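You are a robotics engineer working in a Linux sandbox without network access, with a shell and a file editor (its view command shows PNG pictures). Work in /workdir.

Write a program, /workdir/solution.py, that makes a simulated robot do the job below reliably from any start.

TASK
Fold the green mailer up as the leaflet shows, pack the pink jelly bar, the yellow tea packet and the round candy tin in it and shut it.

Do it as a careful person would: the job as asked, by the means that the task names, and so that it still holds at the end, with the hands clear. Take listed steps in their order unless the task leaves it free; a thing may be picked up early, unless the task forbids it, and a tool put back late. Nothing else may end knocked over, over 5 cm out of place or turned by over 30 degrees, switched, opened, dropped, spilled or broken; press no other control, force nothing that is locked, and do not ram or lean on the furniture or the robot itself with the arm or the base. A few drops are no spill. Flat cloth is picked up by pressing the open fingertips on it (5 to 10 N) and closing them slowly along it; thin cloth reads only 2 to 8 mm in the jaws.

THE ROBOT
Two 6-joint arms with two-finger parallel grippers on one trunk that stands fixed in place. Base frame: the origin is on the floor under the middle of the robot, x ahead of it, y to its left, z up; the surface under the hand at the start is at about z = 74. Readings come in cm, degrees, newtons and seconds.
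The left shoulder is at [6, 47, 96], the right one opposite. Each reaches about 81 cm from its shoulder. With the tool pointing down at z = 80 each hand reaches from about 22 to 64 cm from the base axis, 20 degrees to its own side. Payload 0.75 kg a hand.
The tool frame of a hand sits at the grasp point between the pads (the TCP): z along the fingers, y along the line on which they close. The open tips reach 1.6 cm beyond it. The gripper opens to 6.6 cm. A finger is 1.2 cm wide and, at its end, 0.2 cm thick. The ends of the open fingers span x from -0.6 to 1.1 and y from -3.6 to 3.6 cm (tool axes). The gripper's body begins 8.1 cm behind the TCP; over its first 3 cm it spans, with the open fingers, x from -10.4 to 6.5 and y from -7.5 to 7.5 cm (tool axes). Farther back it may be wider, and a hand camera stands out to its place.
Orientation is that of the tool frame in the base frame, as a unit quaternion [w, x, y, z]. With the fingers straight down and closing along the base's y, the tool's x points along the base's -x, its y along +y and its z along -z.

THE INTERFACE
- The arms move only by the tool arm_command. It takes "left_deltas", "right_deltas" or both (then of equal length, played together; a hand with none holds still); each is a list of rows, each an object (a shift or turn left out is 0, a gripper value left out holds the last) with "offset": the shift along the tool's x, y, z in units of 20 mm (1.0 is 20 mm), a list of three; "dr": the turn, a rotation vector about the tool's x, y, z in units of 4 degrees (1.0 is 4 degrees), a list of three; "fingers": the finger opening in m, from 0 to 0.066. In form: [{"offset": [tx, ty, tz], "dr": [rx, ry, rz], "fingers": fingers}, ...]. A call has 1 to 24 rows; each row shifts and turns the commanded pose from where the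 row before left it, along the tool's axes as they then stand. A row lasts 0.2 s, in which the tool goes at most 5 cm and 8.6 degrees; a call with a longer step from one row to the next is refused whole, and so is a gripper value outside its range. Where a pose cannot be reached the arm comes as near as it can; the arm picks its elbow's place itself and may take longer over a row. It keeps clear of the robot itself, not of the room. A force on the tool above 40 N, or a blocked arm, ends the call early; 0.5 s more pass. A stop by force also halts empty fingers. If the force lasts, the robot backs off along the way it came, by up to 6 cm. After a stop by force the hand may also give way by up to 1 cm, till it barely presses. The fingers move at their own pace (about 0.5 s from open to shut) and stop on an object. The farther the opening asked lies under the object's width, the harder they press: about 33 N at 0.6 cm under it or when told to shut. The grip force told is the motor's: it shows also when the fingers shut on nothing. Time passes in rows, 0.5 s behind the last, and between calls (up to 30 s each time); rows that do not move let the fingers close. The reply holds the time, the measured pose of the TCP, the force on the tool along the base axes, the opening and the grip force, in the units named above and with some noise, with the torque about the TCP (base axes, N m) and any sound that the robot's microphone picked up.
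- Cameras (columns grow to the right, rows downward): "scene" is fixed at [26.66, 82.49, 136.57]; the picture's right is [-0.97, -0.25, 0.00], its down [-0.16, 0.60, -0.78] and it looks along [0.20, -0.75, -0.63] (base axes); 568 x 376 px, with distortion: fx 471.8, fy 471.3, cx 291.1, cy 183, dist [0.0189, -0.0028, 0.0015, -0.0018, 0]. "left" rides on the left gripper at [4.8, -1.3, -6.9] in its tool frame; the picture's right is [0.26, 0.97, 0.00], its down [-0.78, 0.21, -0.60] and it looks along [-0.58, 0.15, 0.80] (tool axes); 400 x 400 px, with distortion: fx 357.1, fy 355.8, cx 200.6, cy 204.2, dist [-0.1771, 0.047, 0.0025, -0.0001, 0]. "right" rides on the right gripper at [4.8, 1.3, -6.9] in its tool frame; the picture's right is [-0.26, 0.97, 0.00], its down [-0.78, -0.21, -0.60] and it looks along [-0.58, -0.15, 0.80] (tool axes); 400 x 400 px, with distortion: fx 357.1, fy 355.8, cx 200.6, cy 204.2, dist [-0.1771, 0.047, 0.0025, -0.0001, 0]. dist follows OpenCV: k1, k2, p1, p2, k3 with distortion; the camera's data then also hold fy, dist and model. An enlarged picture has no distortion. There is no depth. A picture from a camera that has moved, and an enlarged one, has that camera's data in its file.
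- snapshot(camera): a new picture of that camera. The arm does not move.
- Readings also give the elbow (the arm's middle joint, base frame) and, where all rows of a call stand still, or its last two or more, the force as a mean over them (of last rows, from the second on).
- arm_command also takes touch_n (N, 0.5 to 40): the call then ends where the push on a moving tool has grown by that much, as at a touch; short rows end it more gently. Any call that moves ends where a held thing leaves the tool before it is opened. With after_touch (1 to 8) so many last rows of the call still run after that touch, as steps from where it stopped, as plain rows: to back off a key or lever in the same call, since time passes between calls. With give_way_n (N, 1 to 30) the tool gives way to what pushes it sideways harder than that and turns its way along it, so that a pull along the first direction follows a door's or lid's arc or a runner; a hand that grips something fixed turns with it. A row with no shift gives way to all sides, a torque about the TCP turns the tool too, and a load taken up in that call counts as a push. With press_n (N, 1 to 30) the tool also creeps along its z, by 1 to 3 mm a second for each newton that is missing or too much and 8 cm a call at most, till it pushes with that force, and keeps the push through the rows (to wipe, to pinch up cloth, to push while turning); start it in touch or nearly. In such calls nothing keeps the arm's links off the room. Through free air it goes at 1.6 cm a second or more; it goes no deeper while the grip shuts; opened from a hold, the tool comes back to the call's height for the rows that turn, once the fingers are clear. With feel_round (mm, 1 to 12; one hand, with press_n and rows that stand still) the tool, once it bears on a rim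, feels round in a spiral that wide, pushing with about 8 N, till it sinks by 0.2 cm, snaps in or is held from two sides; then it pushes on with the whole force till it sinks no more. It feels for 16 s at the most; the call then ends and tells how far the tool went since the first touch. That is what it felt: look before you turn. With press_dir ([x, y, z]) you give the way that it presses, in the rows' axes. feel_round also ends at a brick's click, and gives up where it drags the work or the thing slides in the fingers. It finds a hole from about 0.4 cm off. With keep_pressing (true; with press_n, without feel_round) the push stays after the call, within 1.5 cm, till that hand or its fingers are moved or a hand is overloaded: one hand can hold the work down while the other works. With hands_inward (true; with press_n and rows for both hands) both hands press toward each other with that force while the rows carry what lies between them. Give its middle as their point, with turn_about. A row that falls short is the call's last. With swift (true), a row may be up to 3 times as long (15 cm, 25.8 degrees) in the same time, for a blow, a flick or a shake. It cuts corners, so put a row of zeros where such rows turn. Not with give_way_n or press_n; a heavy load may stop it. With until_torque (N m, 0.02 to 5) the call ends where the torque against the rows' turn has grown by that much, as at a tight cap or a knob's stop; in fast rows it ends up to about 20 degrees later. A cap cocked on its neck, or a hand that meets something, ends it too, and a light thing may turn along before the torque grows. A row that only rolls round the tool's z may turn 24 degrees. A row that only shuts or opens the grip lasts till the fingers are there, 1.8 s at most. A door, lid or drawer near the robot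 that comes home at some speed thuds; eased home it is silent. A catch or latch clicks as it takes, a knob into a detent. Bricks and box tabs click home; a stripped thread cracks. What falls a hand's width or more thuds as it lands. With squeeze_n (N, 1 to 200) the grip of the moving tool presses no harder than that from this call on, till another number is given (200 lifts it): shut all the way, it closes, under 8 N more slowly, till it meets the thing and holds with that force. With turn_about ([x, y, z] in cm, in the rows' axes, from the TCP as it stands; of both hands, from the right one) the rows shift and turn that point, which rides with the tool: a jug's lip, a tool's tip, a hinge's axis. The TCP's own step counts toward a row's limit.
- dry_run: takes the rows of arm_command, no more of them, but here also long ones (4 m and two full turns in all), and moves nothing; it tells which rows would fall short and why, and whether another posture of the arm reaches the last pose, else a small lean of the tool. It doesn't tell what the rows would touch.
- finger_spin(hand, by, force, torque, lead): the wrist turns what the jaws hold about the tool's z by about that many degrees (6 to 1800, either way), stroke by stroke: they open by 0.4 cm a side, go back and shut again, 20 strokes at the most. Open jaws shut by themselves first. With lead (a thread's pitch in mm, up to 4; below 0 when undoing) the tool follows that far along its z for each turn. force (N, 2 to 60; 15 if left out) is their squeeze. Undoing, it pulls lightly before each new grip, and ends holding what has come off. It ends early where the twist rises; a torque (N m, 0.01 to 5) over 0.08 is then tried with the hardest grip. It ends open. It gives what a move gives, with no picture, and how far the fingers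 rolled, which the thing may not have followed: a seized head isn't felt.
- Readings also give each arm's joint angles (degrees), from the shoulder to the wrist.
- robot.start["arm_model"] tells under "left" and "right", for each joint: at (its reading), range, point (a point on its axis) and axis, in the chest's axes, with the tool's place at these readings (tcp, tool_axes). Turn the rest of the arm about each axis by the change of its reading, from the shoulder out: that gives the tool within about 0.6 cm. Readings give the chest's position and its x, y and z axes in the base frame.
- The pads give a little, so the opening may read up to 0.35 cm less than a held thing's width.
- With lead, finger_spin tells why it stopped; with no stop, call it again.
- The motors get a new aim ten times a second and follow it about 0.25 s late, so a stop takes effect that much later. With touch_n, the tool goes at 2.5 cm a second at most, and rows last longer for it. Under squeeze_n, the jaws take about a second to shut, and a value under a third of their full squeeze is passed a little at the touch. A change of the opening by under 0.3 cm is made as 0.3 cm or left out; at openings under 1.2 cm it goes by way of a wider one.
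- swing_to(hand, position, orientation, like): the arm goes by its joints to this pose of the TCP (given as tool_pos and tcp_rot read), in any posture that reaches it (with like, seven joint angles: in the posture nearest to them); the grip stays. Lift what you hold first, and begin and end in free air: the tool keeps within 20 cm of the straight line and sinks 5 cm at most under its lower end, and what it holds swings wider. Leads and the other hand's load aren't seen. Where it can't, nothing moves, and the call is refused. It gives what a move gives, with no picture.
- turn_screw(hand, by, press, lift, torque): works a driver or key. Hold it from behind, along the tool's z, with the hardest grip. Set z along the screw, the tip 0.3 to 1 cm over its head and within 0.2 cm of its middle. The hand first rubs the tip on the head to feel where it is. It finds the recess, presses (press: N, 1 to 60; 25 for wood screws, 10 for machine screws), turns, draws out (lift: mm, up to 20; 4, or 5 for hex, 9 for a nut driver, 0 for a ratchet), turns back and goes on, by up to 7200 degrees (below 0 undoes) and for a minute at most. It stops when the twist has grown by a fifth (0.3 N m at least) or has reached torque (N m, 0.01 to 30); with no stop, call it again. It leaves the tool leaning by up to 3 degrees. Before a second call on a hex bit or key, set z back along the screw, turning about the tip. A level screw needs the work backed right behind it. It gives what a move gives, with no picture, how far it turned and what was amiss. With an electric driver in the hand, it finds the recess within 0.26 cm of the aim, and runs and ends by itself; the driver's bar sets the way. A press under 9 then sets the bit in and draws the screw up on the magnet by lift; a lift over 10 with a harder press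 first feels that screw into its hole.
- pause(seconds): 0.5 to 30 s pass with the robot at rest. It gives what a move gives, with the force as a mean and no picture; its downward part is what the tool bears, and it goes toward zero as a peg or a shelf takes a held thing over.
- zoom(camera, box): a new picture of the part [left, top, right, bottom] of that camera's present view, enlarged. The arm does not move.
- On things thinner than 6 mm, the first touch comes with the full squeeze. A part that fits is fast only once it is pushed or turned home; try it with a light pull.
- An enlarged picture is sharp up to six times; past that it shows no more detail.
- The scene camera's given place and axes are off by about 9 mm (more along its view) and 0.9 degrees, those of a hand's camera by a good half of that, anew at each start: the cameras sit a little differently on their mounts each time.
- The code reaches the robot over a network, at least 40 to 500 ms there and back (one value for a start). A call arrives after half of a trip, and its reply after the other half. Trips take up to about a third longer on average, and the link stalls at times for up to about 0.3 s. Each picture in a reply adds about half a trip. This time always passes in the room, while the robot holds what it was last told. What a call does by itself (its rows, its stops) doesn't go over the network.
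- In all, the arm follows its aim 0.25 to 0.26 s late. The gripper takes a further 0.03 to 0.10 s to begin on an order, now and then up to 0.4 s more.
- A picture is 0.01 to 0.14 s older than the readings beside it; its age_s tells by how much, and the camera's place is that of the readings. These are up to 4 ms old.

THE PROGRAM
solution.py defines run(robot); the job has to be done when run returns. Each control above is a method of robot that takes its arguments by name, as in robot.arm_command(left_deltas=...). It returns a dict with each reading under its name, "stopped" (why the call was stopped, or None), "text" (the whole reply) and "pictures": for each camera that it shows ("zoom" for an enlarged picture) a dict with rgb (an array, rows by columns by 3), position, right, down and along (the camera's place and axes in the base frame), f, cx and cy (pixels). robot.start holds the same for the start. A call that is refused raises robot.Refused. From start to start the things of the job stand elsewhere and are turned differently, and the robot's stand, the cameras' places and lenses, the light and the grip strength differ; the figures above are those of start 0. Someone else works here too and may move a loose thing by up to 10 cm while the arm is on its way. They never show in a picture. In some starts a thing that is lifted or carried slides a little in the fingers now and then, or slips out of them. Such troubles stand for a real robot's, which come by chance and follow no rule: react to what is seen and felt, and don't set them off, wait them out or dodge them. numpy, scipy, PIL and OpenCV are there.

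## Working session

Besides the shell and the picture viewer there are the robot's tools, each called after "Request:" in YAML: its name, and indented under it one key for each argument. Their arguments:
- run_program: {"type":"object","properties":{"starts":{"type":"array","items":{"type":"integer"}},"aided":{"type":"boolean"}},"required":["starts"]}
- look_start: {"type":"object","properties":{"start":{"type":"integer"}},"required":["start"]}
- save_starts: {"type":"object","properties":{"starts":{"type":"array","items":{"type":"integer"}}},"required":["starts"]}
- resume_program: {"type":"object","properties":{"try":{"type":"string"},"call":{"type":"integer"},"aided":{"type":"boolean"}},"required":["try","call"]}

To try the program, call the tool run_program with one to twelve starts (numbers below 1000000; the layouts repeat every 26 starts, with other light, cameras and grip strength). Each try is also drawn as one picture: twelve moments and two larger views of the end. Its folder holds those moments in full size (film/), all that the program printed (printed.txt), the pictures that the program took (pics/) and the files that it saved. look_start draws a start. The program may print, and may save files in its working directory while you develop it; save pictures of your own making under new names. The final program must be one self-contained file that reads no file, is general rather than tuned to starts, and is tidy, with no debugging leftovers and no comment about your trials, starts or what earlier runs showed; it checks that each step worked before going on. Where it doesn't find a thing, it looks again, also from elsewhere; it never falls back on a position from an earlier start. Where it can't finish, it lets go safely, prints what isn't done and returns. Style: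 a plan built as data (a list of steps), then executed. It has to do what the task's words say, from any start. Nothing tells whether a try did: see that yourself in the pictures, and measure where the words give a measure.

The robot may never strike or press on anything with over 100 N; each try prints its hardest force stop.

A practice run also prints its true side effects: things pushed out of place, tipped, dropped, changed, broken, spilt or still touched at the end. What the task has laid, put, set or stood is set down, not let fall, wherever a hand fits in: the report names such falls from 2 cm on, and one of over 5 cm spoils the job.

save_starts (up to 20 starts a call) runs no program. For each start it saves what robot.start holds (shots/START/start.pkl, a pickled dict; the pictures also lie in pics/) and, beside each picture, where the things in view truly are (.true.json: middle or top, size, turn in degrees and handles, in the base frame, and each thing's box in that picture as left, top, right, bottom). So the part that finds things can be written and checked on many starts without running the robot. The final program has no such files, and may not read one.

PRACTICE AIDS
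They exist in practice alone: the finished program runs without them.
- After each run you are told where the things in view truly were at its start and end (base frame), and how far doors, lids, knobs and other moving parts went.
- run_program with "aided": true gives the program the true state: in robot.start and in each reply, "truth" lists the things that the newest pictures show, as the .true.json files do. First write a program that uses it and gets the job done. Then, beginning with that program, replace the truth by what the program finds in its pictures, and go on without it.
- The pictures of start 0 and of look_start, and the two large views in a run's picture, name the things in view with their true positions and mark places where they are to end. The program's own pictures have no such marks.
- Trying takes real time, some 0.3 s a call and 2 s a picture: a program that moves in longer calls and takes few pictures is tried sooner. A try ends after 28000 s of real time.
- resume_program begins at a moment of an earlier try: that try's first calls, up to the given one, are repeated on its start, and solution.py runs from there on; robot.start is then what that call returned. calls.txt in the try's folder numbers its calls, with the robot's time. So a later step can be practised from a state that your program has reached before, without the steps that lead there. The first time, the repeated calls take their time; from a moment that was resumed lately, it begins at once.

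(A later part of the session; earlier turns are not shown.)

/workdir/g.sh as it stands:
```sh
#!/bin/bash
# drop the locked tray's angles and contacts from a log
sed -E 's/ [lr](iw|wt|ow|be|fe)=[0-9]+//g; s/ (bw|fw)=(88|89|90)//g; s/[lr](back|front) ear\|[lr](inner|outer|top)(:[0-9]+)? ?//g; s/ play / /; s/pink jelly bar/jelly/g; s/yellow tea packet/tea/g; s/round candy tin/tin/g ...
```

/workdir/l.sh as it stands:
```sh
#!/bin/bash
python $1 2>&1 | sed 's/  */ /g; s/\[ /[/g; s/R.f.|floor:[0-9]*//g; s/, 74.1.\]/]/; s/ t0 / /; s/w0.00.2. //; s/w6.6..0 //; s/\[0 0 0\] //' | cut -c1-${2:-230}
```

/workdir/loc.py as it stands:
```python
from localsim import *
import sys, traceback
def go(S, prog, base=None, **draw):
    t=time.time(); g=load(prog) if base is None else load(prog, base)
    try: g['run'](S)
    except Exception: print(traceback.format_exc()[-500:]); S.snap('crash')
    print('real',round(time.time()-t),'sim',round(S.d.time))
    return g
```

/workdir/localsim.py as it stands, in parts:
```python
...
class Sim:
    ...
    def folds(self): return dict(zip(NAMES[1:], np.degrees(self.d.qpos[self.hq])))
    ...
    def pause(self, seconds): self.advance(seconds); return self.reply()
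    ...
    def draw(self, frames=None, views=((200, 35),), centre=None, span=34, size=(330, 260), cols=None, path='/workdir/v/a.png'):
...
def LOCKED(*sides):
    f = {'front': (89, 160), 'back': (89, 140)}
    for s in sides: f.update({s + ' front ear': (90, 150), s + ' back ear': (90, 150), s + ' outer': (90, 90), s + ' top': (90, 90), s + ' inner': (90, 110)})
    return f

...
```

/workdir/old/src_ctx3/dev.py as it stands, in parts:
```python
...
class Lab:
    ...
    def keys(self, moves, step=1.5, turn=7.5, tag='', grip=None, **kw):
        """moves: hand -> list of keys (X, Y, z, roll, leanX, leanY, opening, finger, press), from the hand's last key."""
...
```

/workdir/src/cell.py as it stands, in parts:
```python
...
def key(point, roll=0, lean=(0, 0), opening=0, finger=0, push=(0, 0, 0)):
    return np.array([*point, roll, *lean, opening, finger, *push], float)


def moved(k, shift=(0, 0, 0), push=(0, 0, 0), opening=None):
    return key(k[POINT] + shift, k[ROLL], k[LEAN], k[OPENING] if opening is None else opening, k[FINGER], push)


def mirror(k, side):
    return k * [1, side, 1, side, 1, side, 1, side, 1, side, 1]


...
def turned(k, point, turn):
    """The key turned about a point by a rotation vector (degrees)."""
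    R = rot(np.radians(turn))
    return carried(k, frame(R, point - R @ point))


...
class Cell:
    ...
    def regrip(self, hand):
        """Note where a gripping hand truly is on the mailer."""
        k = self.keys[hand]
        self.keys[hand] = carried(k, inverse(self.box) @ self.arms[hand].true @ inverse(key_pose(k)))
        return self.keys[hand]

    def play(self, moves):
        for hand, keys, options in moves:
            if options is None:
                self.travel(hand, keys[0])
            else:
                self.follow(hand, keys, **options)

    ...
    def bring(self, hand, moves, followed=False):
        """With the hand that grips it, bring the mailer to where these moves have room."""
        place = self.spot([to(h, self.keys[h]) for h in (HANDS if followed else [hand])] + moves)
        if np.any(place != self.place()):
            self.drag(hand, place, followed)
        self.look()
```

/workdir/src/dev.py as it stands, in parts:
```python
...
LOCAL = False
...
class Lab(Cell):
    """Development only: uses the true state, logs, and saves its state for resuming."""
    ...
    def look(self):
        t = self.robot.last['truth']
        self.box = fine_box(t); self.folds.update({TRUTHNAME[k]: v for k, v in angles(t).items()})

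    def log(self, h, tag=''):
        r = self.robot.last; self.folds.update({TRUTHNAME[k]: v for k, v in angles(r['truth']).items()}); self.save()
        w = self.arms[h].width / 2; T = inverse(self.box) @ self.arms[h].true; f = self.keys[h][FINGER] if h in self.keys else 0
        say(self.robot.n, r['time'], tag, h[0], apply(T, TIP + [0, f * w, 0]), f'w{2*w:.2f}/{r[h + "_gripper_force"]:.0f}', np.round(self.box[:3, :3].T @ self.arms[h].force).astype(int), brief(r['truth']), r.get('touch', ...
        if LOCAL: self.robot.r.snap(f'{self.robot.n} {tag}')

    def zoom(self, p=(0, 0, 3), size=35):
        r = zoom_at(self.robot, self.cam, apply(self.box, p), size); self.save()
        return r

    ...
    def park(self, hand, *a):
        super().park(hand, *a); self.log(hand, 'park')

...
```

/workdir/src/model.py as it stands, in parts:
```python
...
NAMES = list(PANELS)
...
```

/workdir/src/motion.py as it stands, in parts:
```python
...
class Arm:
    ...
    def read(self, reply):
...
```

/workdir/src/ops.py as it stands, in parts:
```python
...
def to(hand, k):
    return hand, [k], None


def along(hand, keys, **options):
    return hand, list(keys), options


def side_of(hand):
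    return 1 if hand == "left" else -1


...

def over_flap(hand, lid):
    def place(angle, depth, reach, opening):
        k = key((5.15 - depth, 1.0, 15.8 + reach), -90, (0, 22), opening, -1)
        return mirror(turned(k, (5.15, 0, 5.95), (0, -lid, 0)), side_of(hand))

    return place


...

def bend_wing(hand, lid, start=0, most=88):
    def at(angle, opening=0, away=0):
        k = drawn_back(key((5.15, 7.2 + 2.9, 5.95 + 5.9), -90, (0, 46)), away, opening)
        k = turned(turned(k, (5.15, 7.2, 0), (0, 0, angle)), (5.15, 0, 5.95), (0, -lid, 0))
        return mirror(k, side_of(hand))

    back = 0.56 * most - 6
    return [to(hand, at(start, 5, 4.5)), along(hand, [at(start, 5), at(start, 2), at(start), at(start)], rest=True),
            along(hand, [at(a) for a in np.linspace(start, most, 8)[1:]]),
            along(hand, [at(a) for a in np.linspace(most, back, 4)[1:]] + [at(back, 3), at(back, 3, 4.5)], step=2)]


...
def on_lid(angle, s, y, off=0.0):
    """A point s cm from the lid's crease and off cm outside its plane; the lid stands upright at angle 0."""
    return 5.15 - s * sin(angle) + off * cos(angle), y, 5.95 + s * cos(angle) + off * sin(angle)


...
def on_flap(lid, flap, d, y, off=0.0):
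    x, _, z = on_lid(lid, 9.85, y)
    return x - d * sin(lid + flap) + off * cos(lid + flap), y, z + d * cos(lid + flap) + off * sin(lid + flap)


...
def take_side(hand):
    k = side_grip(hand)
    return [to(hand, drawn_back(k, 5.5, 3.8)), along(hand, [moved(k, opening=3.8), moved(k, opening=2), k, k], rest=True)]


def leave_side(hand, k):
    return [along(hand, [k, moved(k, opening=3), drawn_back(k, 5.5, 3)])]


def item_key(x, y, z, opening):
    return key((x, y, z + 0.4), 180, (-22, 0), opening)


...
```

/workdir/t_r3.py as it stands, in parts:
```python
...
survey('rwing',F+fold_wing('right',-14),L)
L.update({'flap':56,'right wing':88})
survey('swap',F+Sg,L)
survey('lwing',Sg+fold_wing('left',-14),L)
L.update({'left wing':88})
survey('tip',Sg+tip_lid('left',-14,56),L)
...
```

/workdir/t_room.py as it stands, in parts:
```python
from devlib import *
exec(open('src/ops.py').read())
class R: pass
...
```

```bash
cd /workdir
python - <<'E'
s=open('src/ops.py').read()
a=s.index('def over_flap('); b=s.index('def bend_wing')
s=s[:a]+s[b:]
a=s.index('def item_key')
s=s[:a]+'''def lid_grip(hand, lid, flap, d=3.5, s=7.6, off=0.15):
    """One fingertip on the flap, d cm from their crease, and the other on the lid."""
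    front, back = np.array(on_flap(lid, flap, d, 0.5, 0.15)), np.array(on_lid(lid, s, 0.5, off))
    x, _, z = back - front
    k = key(back, -90, (0, 20), np.hypot(x, z), 1)
    return mirror(turned(k, back, (0, -np.degrees(np.arctan2(z, x)), 0)), side_of(hand))


def tip_lid(hand, lid, flap):
    def at(*place):
        return lid_grip(hand, *place)

    return [to(hand, at(lid, flap - 22, 4.2, 13.0, 2.2)),
            along(hand, [at(lid, flap, 3.8, 11.4, 1.5), at(lid, 75, 3.5, 10, 1.0), at(lid, 95, 3.5, 8.7, 0.5)], step=1.0),
            along(hand, [at(lid + 6, 104, 3.5, 8), at(8, 108)], step=1.0)]


def backstop(hand):
    k = mirror(key((5.15 + 0.75, 1.5, 2.6), 180, (28, 42)), side_of(hand))
    return [to(hand, moved(k, (1.5, 0, 0.5))), along(hand, [k], rest=True)]


def shut_lid(hand, most=115):
    def at(*place):
        return lid_grip(hand, *place)

    return [along(hand, [at(20, 108), at(32, 108)], step=1.0), along(hand, [at(42, 110), at(52, most)], step=0.8),
            along(hand, [at(58, most), at(66, most, 3.2, 7.3)], step=0.5)]


def press_lid(hand):
    def at(angle, pitch, opening, off=0.15, push=0):
        point = on_lid(angle, 7.3, 0.5, off)
        return mirror(turned(key(point, -90, (0, 20), opening, 1, (0, 0, -push)), point, (0, -pitch, 0)), side_of(hand))

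    return [along(hand, [at(69, 36, 3.8), at(73, 16, 4.5)], step=0.8),
            along(hand, [at(80, 0, 5), at(90, -4, 5, push=4), at(93, -4, 5, push=8)], step=0.6),
            along(hand, [at(90, -4, 5), at(90, -4, 5, 4)], step=0.8)]


'''+s[a:]
open('src/ops.py','w').write(s)
E
cat > src/x_27.py <<'E'
def run(robot):
    c = Lab(robot, 6, ('055_start6', 269)); c.look()
    if LOCAL: c.play(take_side('right')); c.look(); c.regrip('right')
    c.folds.update({'lid': -14, 'flap': 57, 'left wing': 93, 'right wing': 93})
    lid = c.folds['lid']
    M = tip_lid('left', lid, 57); S = shut_lid('left'); c.bring('right', M + S + press_lid('left') + backstop('right')); c.play(M); c.look()
    c.play(leave_side('right', c.keys['right'])); c.play(S[:1]); c.look()
    if BACK: c.play(backstop('right'))
    else: c.park('right')
    c.zoom(); c.play(S[1:2]); c.zoom(); c.play(S[2:]); c.zoom()
    c.play(press_lid('left'))
    c.park('left'); c.park('right'); c.zoom()
    c.zoom(); r = c.robot.pause(seconds=5); c.log('left')
BACK = 1
E
cat > t_l1.py <<'E'
from loc import *
S=Sim(6,packed=1,pose=(44,1.4,0),folds={**LOCKED('left','right'),'left wing':(93,170),'right wing':(93,170),'flap':(57,112),'lid':(-14,0)},muc=0.55)
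for n,v in (('lid',-14),): S.rest[NAMES.index(n)-1]=v
S.my[NAMES.index('lid')-1]*=0.85
go(S,'ops x_27')
S.draw(S.frames[-20::2],views=((250,25),),cols=4,size=(300,240))
E
./l.sh t_l1.py 500 | ./g.sh | cut -c1-220 | tail -19
```

```text
4 11.5 to r [-4.19 -8. 8.33] w3.80/0 [44.09, 1.46] -90.7 f=58 llw=94 l=-14 rlw=94 
5 17.2 r [-0.77 -7.98 4. ] w0.95/2 [44.12, 1.43] -90.8 f=58 llw=94 l=-14 rlw=94 R.f0|router:2 R.f1|rinner:2 
spot [35. -1.5 10. ] {'left-reach': 0.1, 'left-body': 0.7, 'right-reach': -0.0, 'right-roll': -0.2, 'right-body': 0.0}
6 20.4 dragged r [-0.67 -8.25 4.01] w0.95/2 [35.29, -1.72] -80.8 f=58 llw=94 l=-14 rlw=94 R.f0|router:2 R.f1|rinner:2 :1 
7 24.6 to l [10.47 0.58 18.03] w4.50/0 [35.28, -1.71] -80.8 f=58 llw=94 l=-14 rlw=94 R.f0|router:2 R.f1|rinner:2 
8 26.6 l [7.71 0.5 14.6 ] w4.13/0 [0 1 2] [35.28, -1.71] -80.8 f=90 llw=94 l=-10 rlw=94 L.f1|flap:2 R.f0|router:2 R.f1|rinner:2 
9 28.4 l [4.1 0.46 13.9 ] w3.77/1 [0 1 3] [35.28, -1.71] -80.8 f=103 llw=94 l=11 rlw=94 L.f1|flap:3 R.f0|router:2 R.f1|rinner:2 
Traceback (most recent call last):
 File "/workdir/loc.py", line 5, in go
 try: g['run'](S)
 ~~~~~~~~^^^
 File "prog", line 1325, in run
 File "prog", line 631, in play
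 File "prog", line 993, in follow
 File "prog", line 616, in follow
 File "prog", line 420, in play
Trouble: the right hand would meet the robot

real 8 sim 28
```

```bash
cd /workdir && python - <<'E'
s=open('src/ops.py').read()
a=s.index('def backstop('); b=s.index('def shut_lid')
s=s[:a]+s[b:]
s=s.replace('''    return [along(hand, [at(20, 108), at(32, 108)], step=1.0), along(hand, [at(42, 110), at(52, most)], step=0.8),
            along(hand, [at(58, most), at(66, most, 3.2, 7.3)], step=0.5)]''','''    return [along(hand, [at(20, 108, 3.5, 7.2), at(32, 108, 3.5, 7.2)], step=1.0), along(hand, [at(42, 110, 3.5, 7.3), at(52, most, 3.5, 7.5)], step=0.8),
            along(hand, [at(58, most, 3.5, 7.6), at(66, most, 3.3, 7.7)], step=0.5)]''')
s=s.replace("at(8, 108)], step=1.0)]","at(8, 108, 3.5, 7.3)], step=1.0)]").replace("on_lid(angle, 7.3, 0.5, off)","on_lid(angle, 7.7, 0.5, off)")
open('src/ops.py','w').write(s)
E
cat > src/x_27.py <<'E'
def run(robot):
    c = Lab(robot, 6, ('055_start6', 269)); c.look()
    if LOCAL: c.play(take_side('right')); c.look(); c.regrip('right')
    c.folds.update({'lid': -14, 'flap': 57, 'left wing': 93, 'right wing': 93})
    lid = c.folds['lid']
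    M = tip_lid('left', lid, 57); S = shut_lid('left'); c.bring('right', M + S + press_lid('left') + leave_side('right', c.keys['right'])); c.play(M); c.look()
    c.play(leave_side('right', c.keys['right'])); c.park('right'); c.look(); c.play(S[:1]); c.look()
    c.play(S[1:2]); c.zoom(); c.play(S[2:]); c.zoom()
    c.play(press_lid('left'))
    c.park('left'); c.zoom()
    c.zoom(); r = c.robot.pause(seconds=5); c.log('left')
E
sed -i 's/muc=0.55)/muc=0.55,mut=float(sys.argv[1]))/' t_l1.py
./l.sh "t_l1.py 0.4" 500 | ./g.sh | cut -c1-200 | tail -16 | sed 's/llw=9. //; s/rlw=9. //';  ./l.sh "t_l1.py 0.8" 500 | ./g.sh | cut -c1-200 | tail -9 | sed 's/llw=9. //; s/rlw=9. //'
```

```text
spot [39. 4.5 25. ] {}
6 20.4 dragged r [-0.79 -8.22 4. ] w0.95/2 [-1 0 0] [39.18, 4.32] -65.6 f=58 l=-14 R.f0|router:2 R.f1|rinner:2 :1 
7 24.4 to l [10.42 0.54 17.97] w4.50/0 [39.18, 4.32] -65.5 f=58 l=-14 R.f0|router:2 R.f1|rinner:2 
8 26.4 l [7.69 0.44 14.6 ] w4.13/0 [0 0 2] [39.18, 4.32] -65.5 f=89 l=-10 L.f1|flap:2 R.f0|router:2 R.f1|rinner:2 :1 
9 28.2 l [4.1 0.41 13.6 ] w3.89/1 [0 1 3] [39.19, 4.32] -65.4 f=101 l=12 L.f1|flap:3 R.f0|router:2 R.f1|rinner:2 
10 31.7 r [-4.18 -8.01 8.34] w3.00/0 [39.38, 4.3] -65.8 f=100 l=12 L.f1|flap:3 R.f0|router:33 R.f1|rinner:33 back|jelly :2 :2 rinner|router:3 
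12 40.3 park r [-24.67 -26.46 24.23] [39.5, 4.28] -65.8 f=99 l=12 L.f1|flap:3 back|jelly:1 :2 :2 
13 41.9 l [1.16 0.26 12.45] w3.93/1 [-1 0 2] [39.89, 4.24] -65.9 f=97 l=36 L.f0|lid L.f1|flap:3 back|tin :2 
14 43.7 l [-0.89 0.36 10.8 ] w3.53/0 [-1 0 1] [41.69, 4.73] -67.1 f=77 l=61 L.f0|lid:2 L.f1|flap:2 :1 :1 
16 45.6 l [-1.9 0.42 9.34] w3.32/0 [0 0 1] [42.14, 4.9] -67.3 f=71 l=72 L.f1|flap:1 :2 
18 47.4 l [-1.98 0.46 8.49] w4.51/0 [1 0 1] [42.28, 4.95] -67.3 bw=91 f=58 l=76 L.f0|lid:2 L.f1|flap :1 
19 49.6 l [-2.25 0.47 6.19] w5.02/1 [1 3 13] [42.3, 4.96] -67.2 f=-5 l=90 L.f0|flap:2 L.f0|lid:11 L.f1|flap:2 flap|front:13 :1 :1 
20 51.8 l [-2.29 0.46 10.05] w5.00/0 [42.39, 4.98] -67.1 f=9 l=69 L.f0|flap:2 L.f0|lid:11 L.f1|flap:1 flap|front:12 :1 
21 57.4 park l [6.07 53.2 20.22] [42.51, 5.06] -67.7 f=7 l=48 L.f0|flap :1 :1 
24 62.4 l [6.07 53.2 20.22] [42.61, 5.12] -68.2 f=7 l=48 
real 19 sim 62
13 41.1 l [1.13 0.25 12.46] w3.93/1 [-1 0 2] [39.29, 4.32] -65.9 f=101 l=34 L.f0|lid:2 L.f1|flap:3 back|jelly :1 
14 42.9 l [-1.09 0.29 10.81] w3.54/1 [-2 1 1] [40.16, 4.58] -66.8 f=93 l=58 L.f0|lid:3 L.f1|flap:3 :1 :1 
16 44.8 l [-2.05 0.35 9.33] w3.33/0 [-1 0 1] [41.07, 4.75] -67.6 f=77 l=71 L.f0|lid:2 L.f1|flap:2 :2 :2 :1 
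18 46.6 l [-1.98 0.45 8.5 ] w4.51/0 [1 0 1] [41.25, 4.81] -67.7 bw=91 f=58 l=76 L.f0|lid:2 L.f1|flap:1 :2 :1 
19 48.8 l [-2.28 0.59 6.2 ] w5.00/0 [1 3 15] [41.27, 4.82] -67.6 f=-5 l=90 L.f0|lid:15 L.f1|flap:2 flap|front:14 :1 
20 51.0 l [-2.27 0.46 10.05] w5.00/0 [41.33, 4.82] -67.5 f=9 l=68 L.f0|flap L.f0|lid:15 L.f1|flap flap|front:13 :1 :1 
21 56.4 park l [6.67 52.87 20.22] [41.33, 4.82] -67.5 f=8 l=47 L.f0|flap L.f1|flap:1 :1 :2 
24 61.4 l [6.67 52.87 20.22] [41.33, 4.82] -67.5 f=8 l=48 
real 16 sim 61
```

```bash
cd /workdir && python - <<'E'
s=open('src/ops.py').read()
a=s.index('def tip_lid('); b=s.index('def press_lid')
s=s[:a]+'''def tip_lid(hand, lid, flap):
    def at(*place):
        return lid_grip(hand, *place)

    return [to(hand, at(lid, flap - 22, 4.6, 13.0, 2.2)),
            along(hand, [at(lid, flap, 4.5, 11.4, 1.5), at(lid, 75, 4.4, 10, 1.0), at(lid, 95, 4.3, 8.5, 0.5)], step=1.0),
            along(hand, [at(lid + 6, 104, 4.3, 7.4), at(8, 109, 4.2, 6.8)], step=1.0)]


def shut_lid(hand, most=115):
    def at(*place):
        return lid_grip(hand, *place)

    return [along(hand, [at(20, 110, 4.0, 6.9), at(32, 111, 3.75, 7.0)], step=1.0), along(hand, [at(42, 112, 3.5, 7.2), at(52, most, 3.25, 7.4)], step=0.8),
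            along(hand, [at(58, most, 3.05, 7.5), at(66, most, 2.7, 7.7)], step=0.5)]


'''+s[b:]
open('src/ops.py','w').write(s)
E
./l.sh "t_l1.py 0.4" 500 | ./g.sh | cut -c1-200 | tail -14 | sed 's/llw=9. //; s/rlw=9. //';  ./l.sh "t_l1.py 0.8" 500 | ./g.sh | cut -c1-200 | tail -9 | sed 's/llw=9. //; s/rlw=9. //'
```

```text
7 24.4 to l [10.42 0.54 17.97] w4.77/0 [40.24, 4.33] -60.7 f=58 l=-14 R.f0|router:2 R.f1|rinner:2 
8 26.4 l [7.61 0.47 14.33] w4.94/0 [0 1 2] [40.24, 4.33] -60.7 f=91 l=-10 L.f1|flap:2 R.f0|router:2 R.f1|rinner:2 
9 28.2 l [4.17 0.43 13.03] w4.56/1 [0 1 2] [40.25, 4.33] -60.6 f=105 l=11 L.f1|flap:2 R.f0|router:2 R.f1|rinner:2 
10 31.7 r [-4.18 -8.02 8.34] w3.00/0 [40.45, 4.34] -60.9 f=103 l=11 L.f1|flap:2 R.f0|router:33 R.f1|rinner:33 :1 :2 rinner|router:3 
12 40.3 park r [-27.72 -23.8 24.23] [40.47, 4.33] -60.9 f=103 l=10 L.f0|lid L.f1|flap:2 back|jelly :1 
13 41.9 l [1.28 0.26 12.3 ] w4.08/1 [-1 0 2] [40.68, 4.3] -60.9 f=103 l=35 L.f0|lid:3 L.f1|flap:3 :2 :2 :1 
14 43.5 l [-0.89 0.33 10.77] w3.39/0 [-1 0 1] [42.13, 4.86] -62.0 f=80 l=60 L.f0|lid:3 L.f1|flap:3 :1 :2 
16 45.4 l [-1.9 0.41 9.36] w2.90/0 [0 0 1] [42.63, 5.09] -62.2 f=69 l=71 L.f0|lid L.f1|flap:2 :1 :2 
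18 47.0 l [-1.97 0.45 8.51] w4.51/0 [1 0 1] [42.7, 5.13] -62.2 bw=91 f=58 l=76 L.f0|lid:2 L.f1|flap :1 :1 
19 49.2 l [-2.26 0.51 6.2 ] w5.00/0 [1 3 14] [42.73, 5.14] -62.2 f=-5 l=90 L.f0|lid:14 L.f1|flap flap|front:13 :1 :1 
20 51.4 l [-2.28 0.44 10.06] w5.00/0 [42.78, 5.15] -62.1 f=9 l=68 L.f0|flap L.f0|lid:13 L.f1|flap flap|front:12 :1 :1 
21 57.0 park l [10.01 52.79 20.22] [42.87, 5.23] -62.6 f=8 l=45 L.f0|flap L.f1|flap :1 :1 
24 62.0 l [10.01 52.79 20.22] [42.95, 5.29] -63.1 f=8 l=45 
real 19 sim 62
13 41.1 l [1.24 0.26 12.3 ] w4.07/1 [-1 1 2] [40.43, 4.29] -61.3 f=105 l=34 L.f0|lid:4 L.f1|flap:5 :1 
14 42.7 l [-1.04 0.28 10.8 ] w3.41/1 [-2 0 2] [40.9, 4.48] -62.0 f=97 l=57 L.f0|lid:3 L.f1|flap:3 :1 
16 44.6 l [-2.08 0.33 9.36] w2.90/0 [-1 0 1] [41.91, 4.81] -62.9 f=75 l=71 L.f0|lid:2 L.f1|flap:3 :2 :2 
18 46.2 l [-1.96 0.44 8.52] w4.51/0 [1 0 1] [42.04, 4.86] -62.9 bw=91 f=58 l=75 L.f0|lid L.f1|flap:2 :1 :1 
19 48.4 l [-2.25 0.51 6.2 ] w5.00/0 [1 3 14] [42.05, 4.87] -62.9 f=-5 l=90 L.f0|lid:14 L.f1|flap flap|front:12 :2 :1 
20 50.6 l [-2.28 0.45 10.05] w5.00/0 [42.1, 4.88] -62.8 f=8 l=68 L.f0|flap L.f0|lid:13 L.f1|flap flap|front:12 :1 :1 
21 56.2 park l [9.82 52.76 20.22] [42.1, 4.88] -62.8 f=7 l=43 L.f0|flap L.f1|flap 
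24 61.2 l [9.82 52.76 20.22] [42.1, 4.88] -62.8 f=7 l=43 
real 19 sim 61
```

```bash
cd /workdir; ls; wc -l src/*.py
```

```text
devlib.py
f.sh
g.sh
l.sh
lg.sh
loc.py
localsim.py
mk.sh
mont.py
old
pics
rect.py
runs
shots
solution.py
src
start0
t_b.py
t_cal.py
t_cal2.py
t_l1.py
t_l2.py
t_l3.py
t_lay.py
t_r3.py
t_room.py
t_room2.py
t_slot.py
t_top.py
v
  124 src/arm.py
  290 src/cell.py
  176 src/dev.py
   52 src/ident.py
    5 src/kin0.py
  147 src/model.py
  185 src/motion.py
  275 src/ops.py
  116 src/vision.py
   43 src/x_1.py
   44 src/x_10.py
    8 src/x_11.py
   16 src/x_12.py
   13 src/x_13.py
   14 src/x_14.py
   12 src/x_15.py
   27 src/x_16.py
   16 src/x_17.py
   20 src/x_18.py
   12 src/x_19.py
   42 src/x_2.py
   21 src/x_20.py
   14 src/x_21.py
   26 src/x_22.py
    5 src/x_23.py
   22 src/x_24.py
   11 src/x_25.py
   24 src/x_26.py
   11 src/x_27.py
   38 src/x_3.py
   43 src/x_4.py
   22 src/x_5.py
   16 src/x_6.py
   10 src/x_7.py
   25 src/x_8.py
   14 src/x_9.py
   44 src/x_cal.py
 1983 total
```

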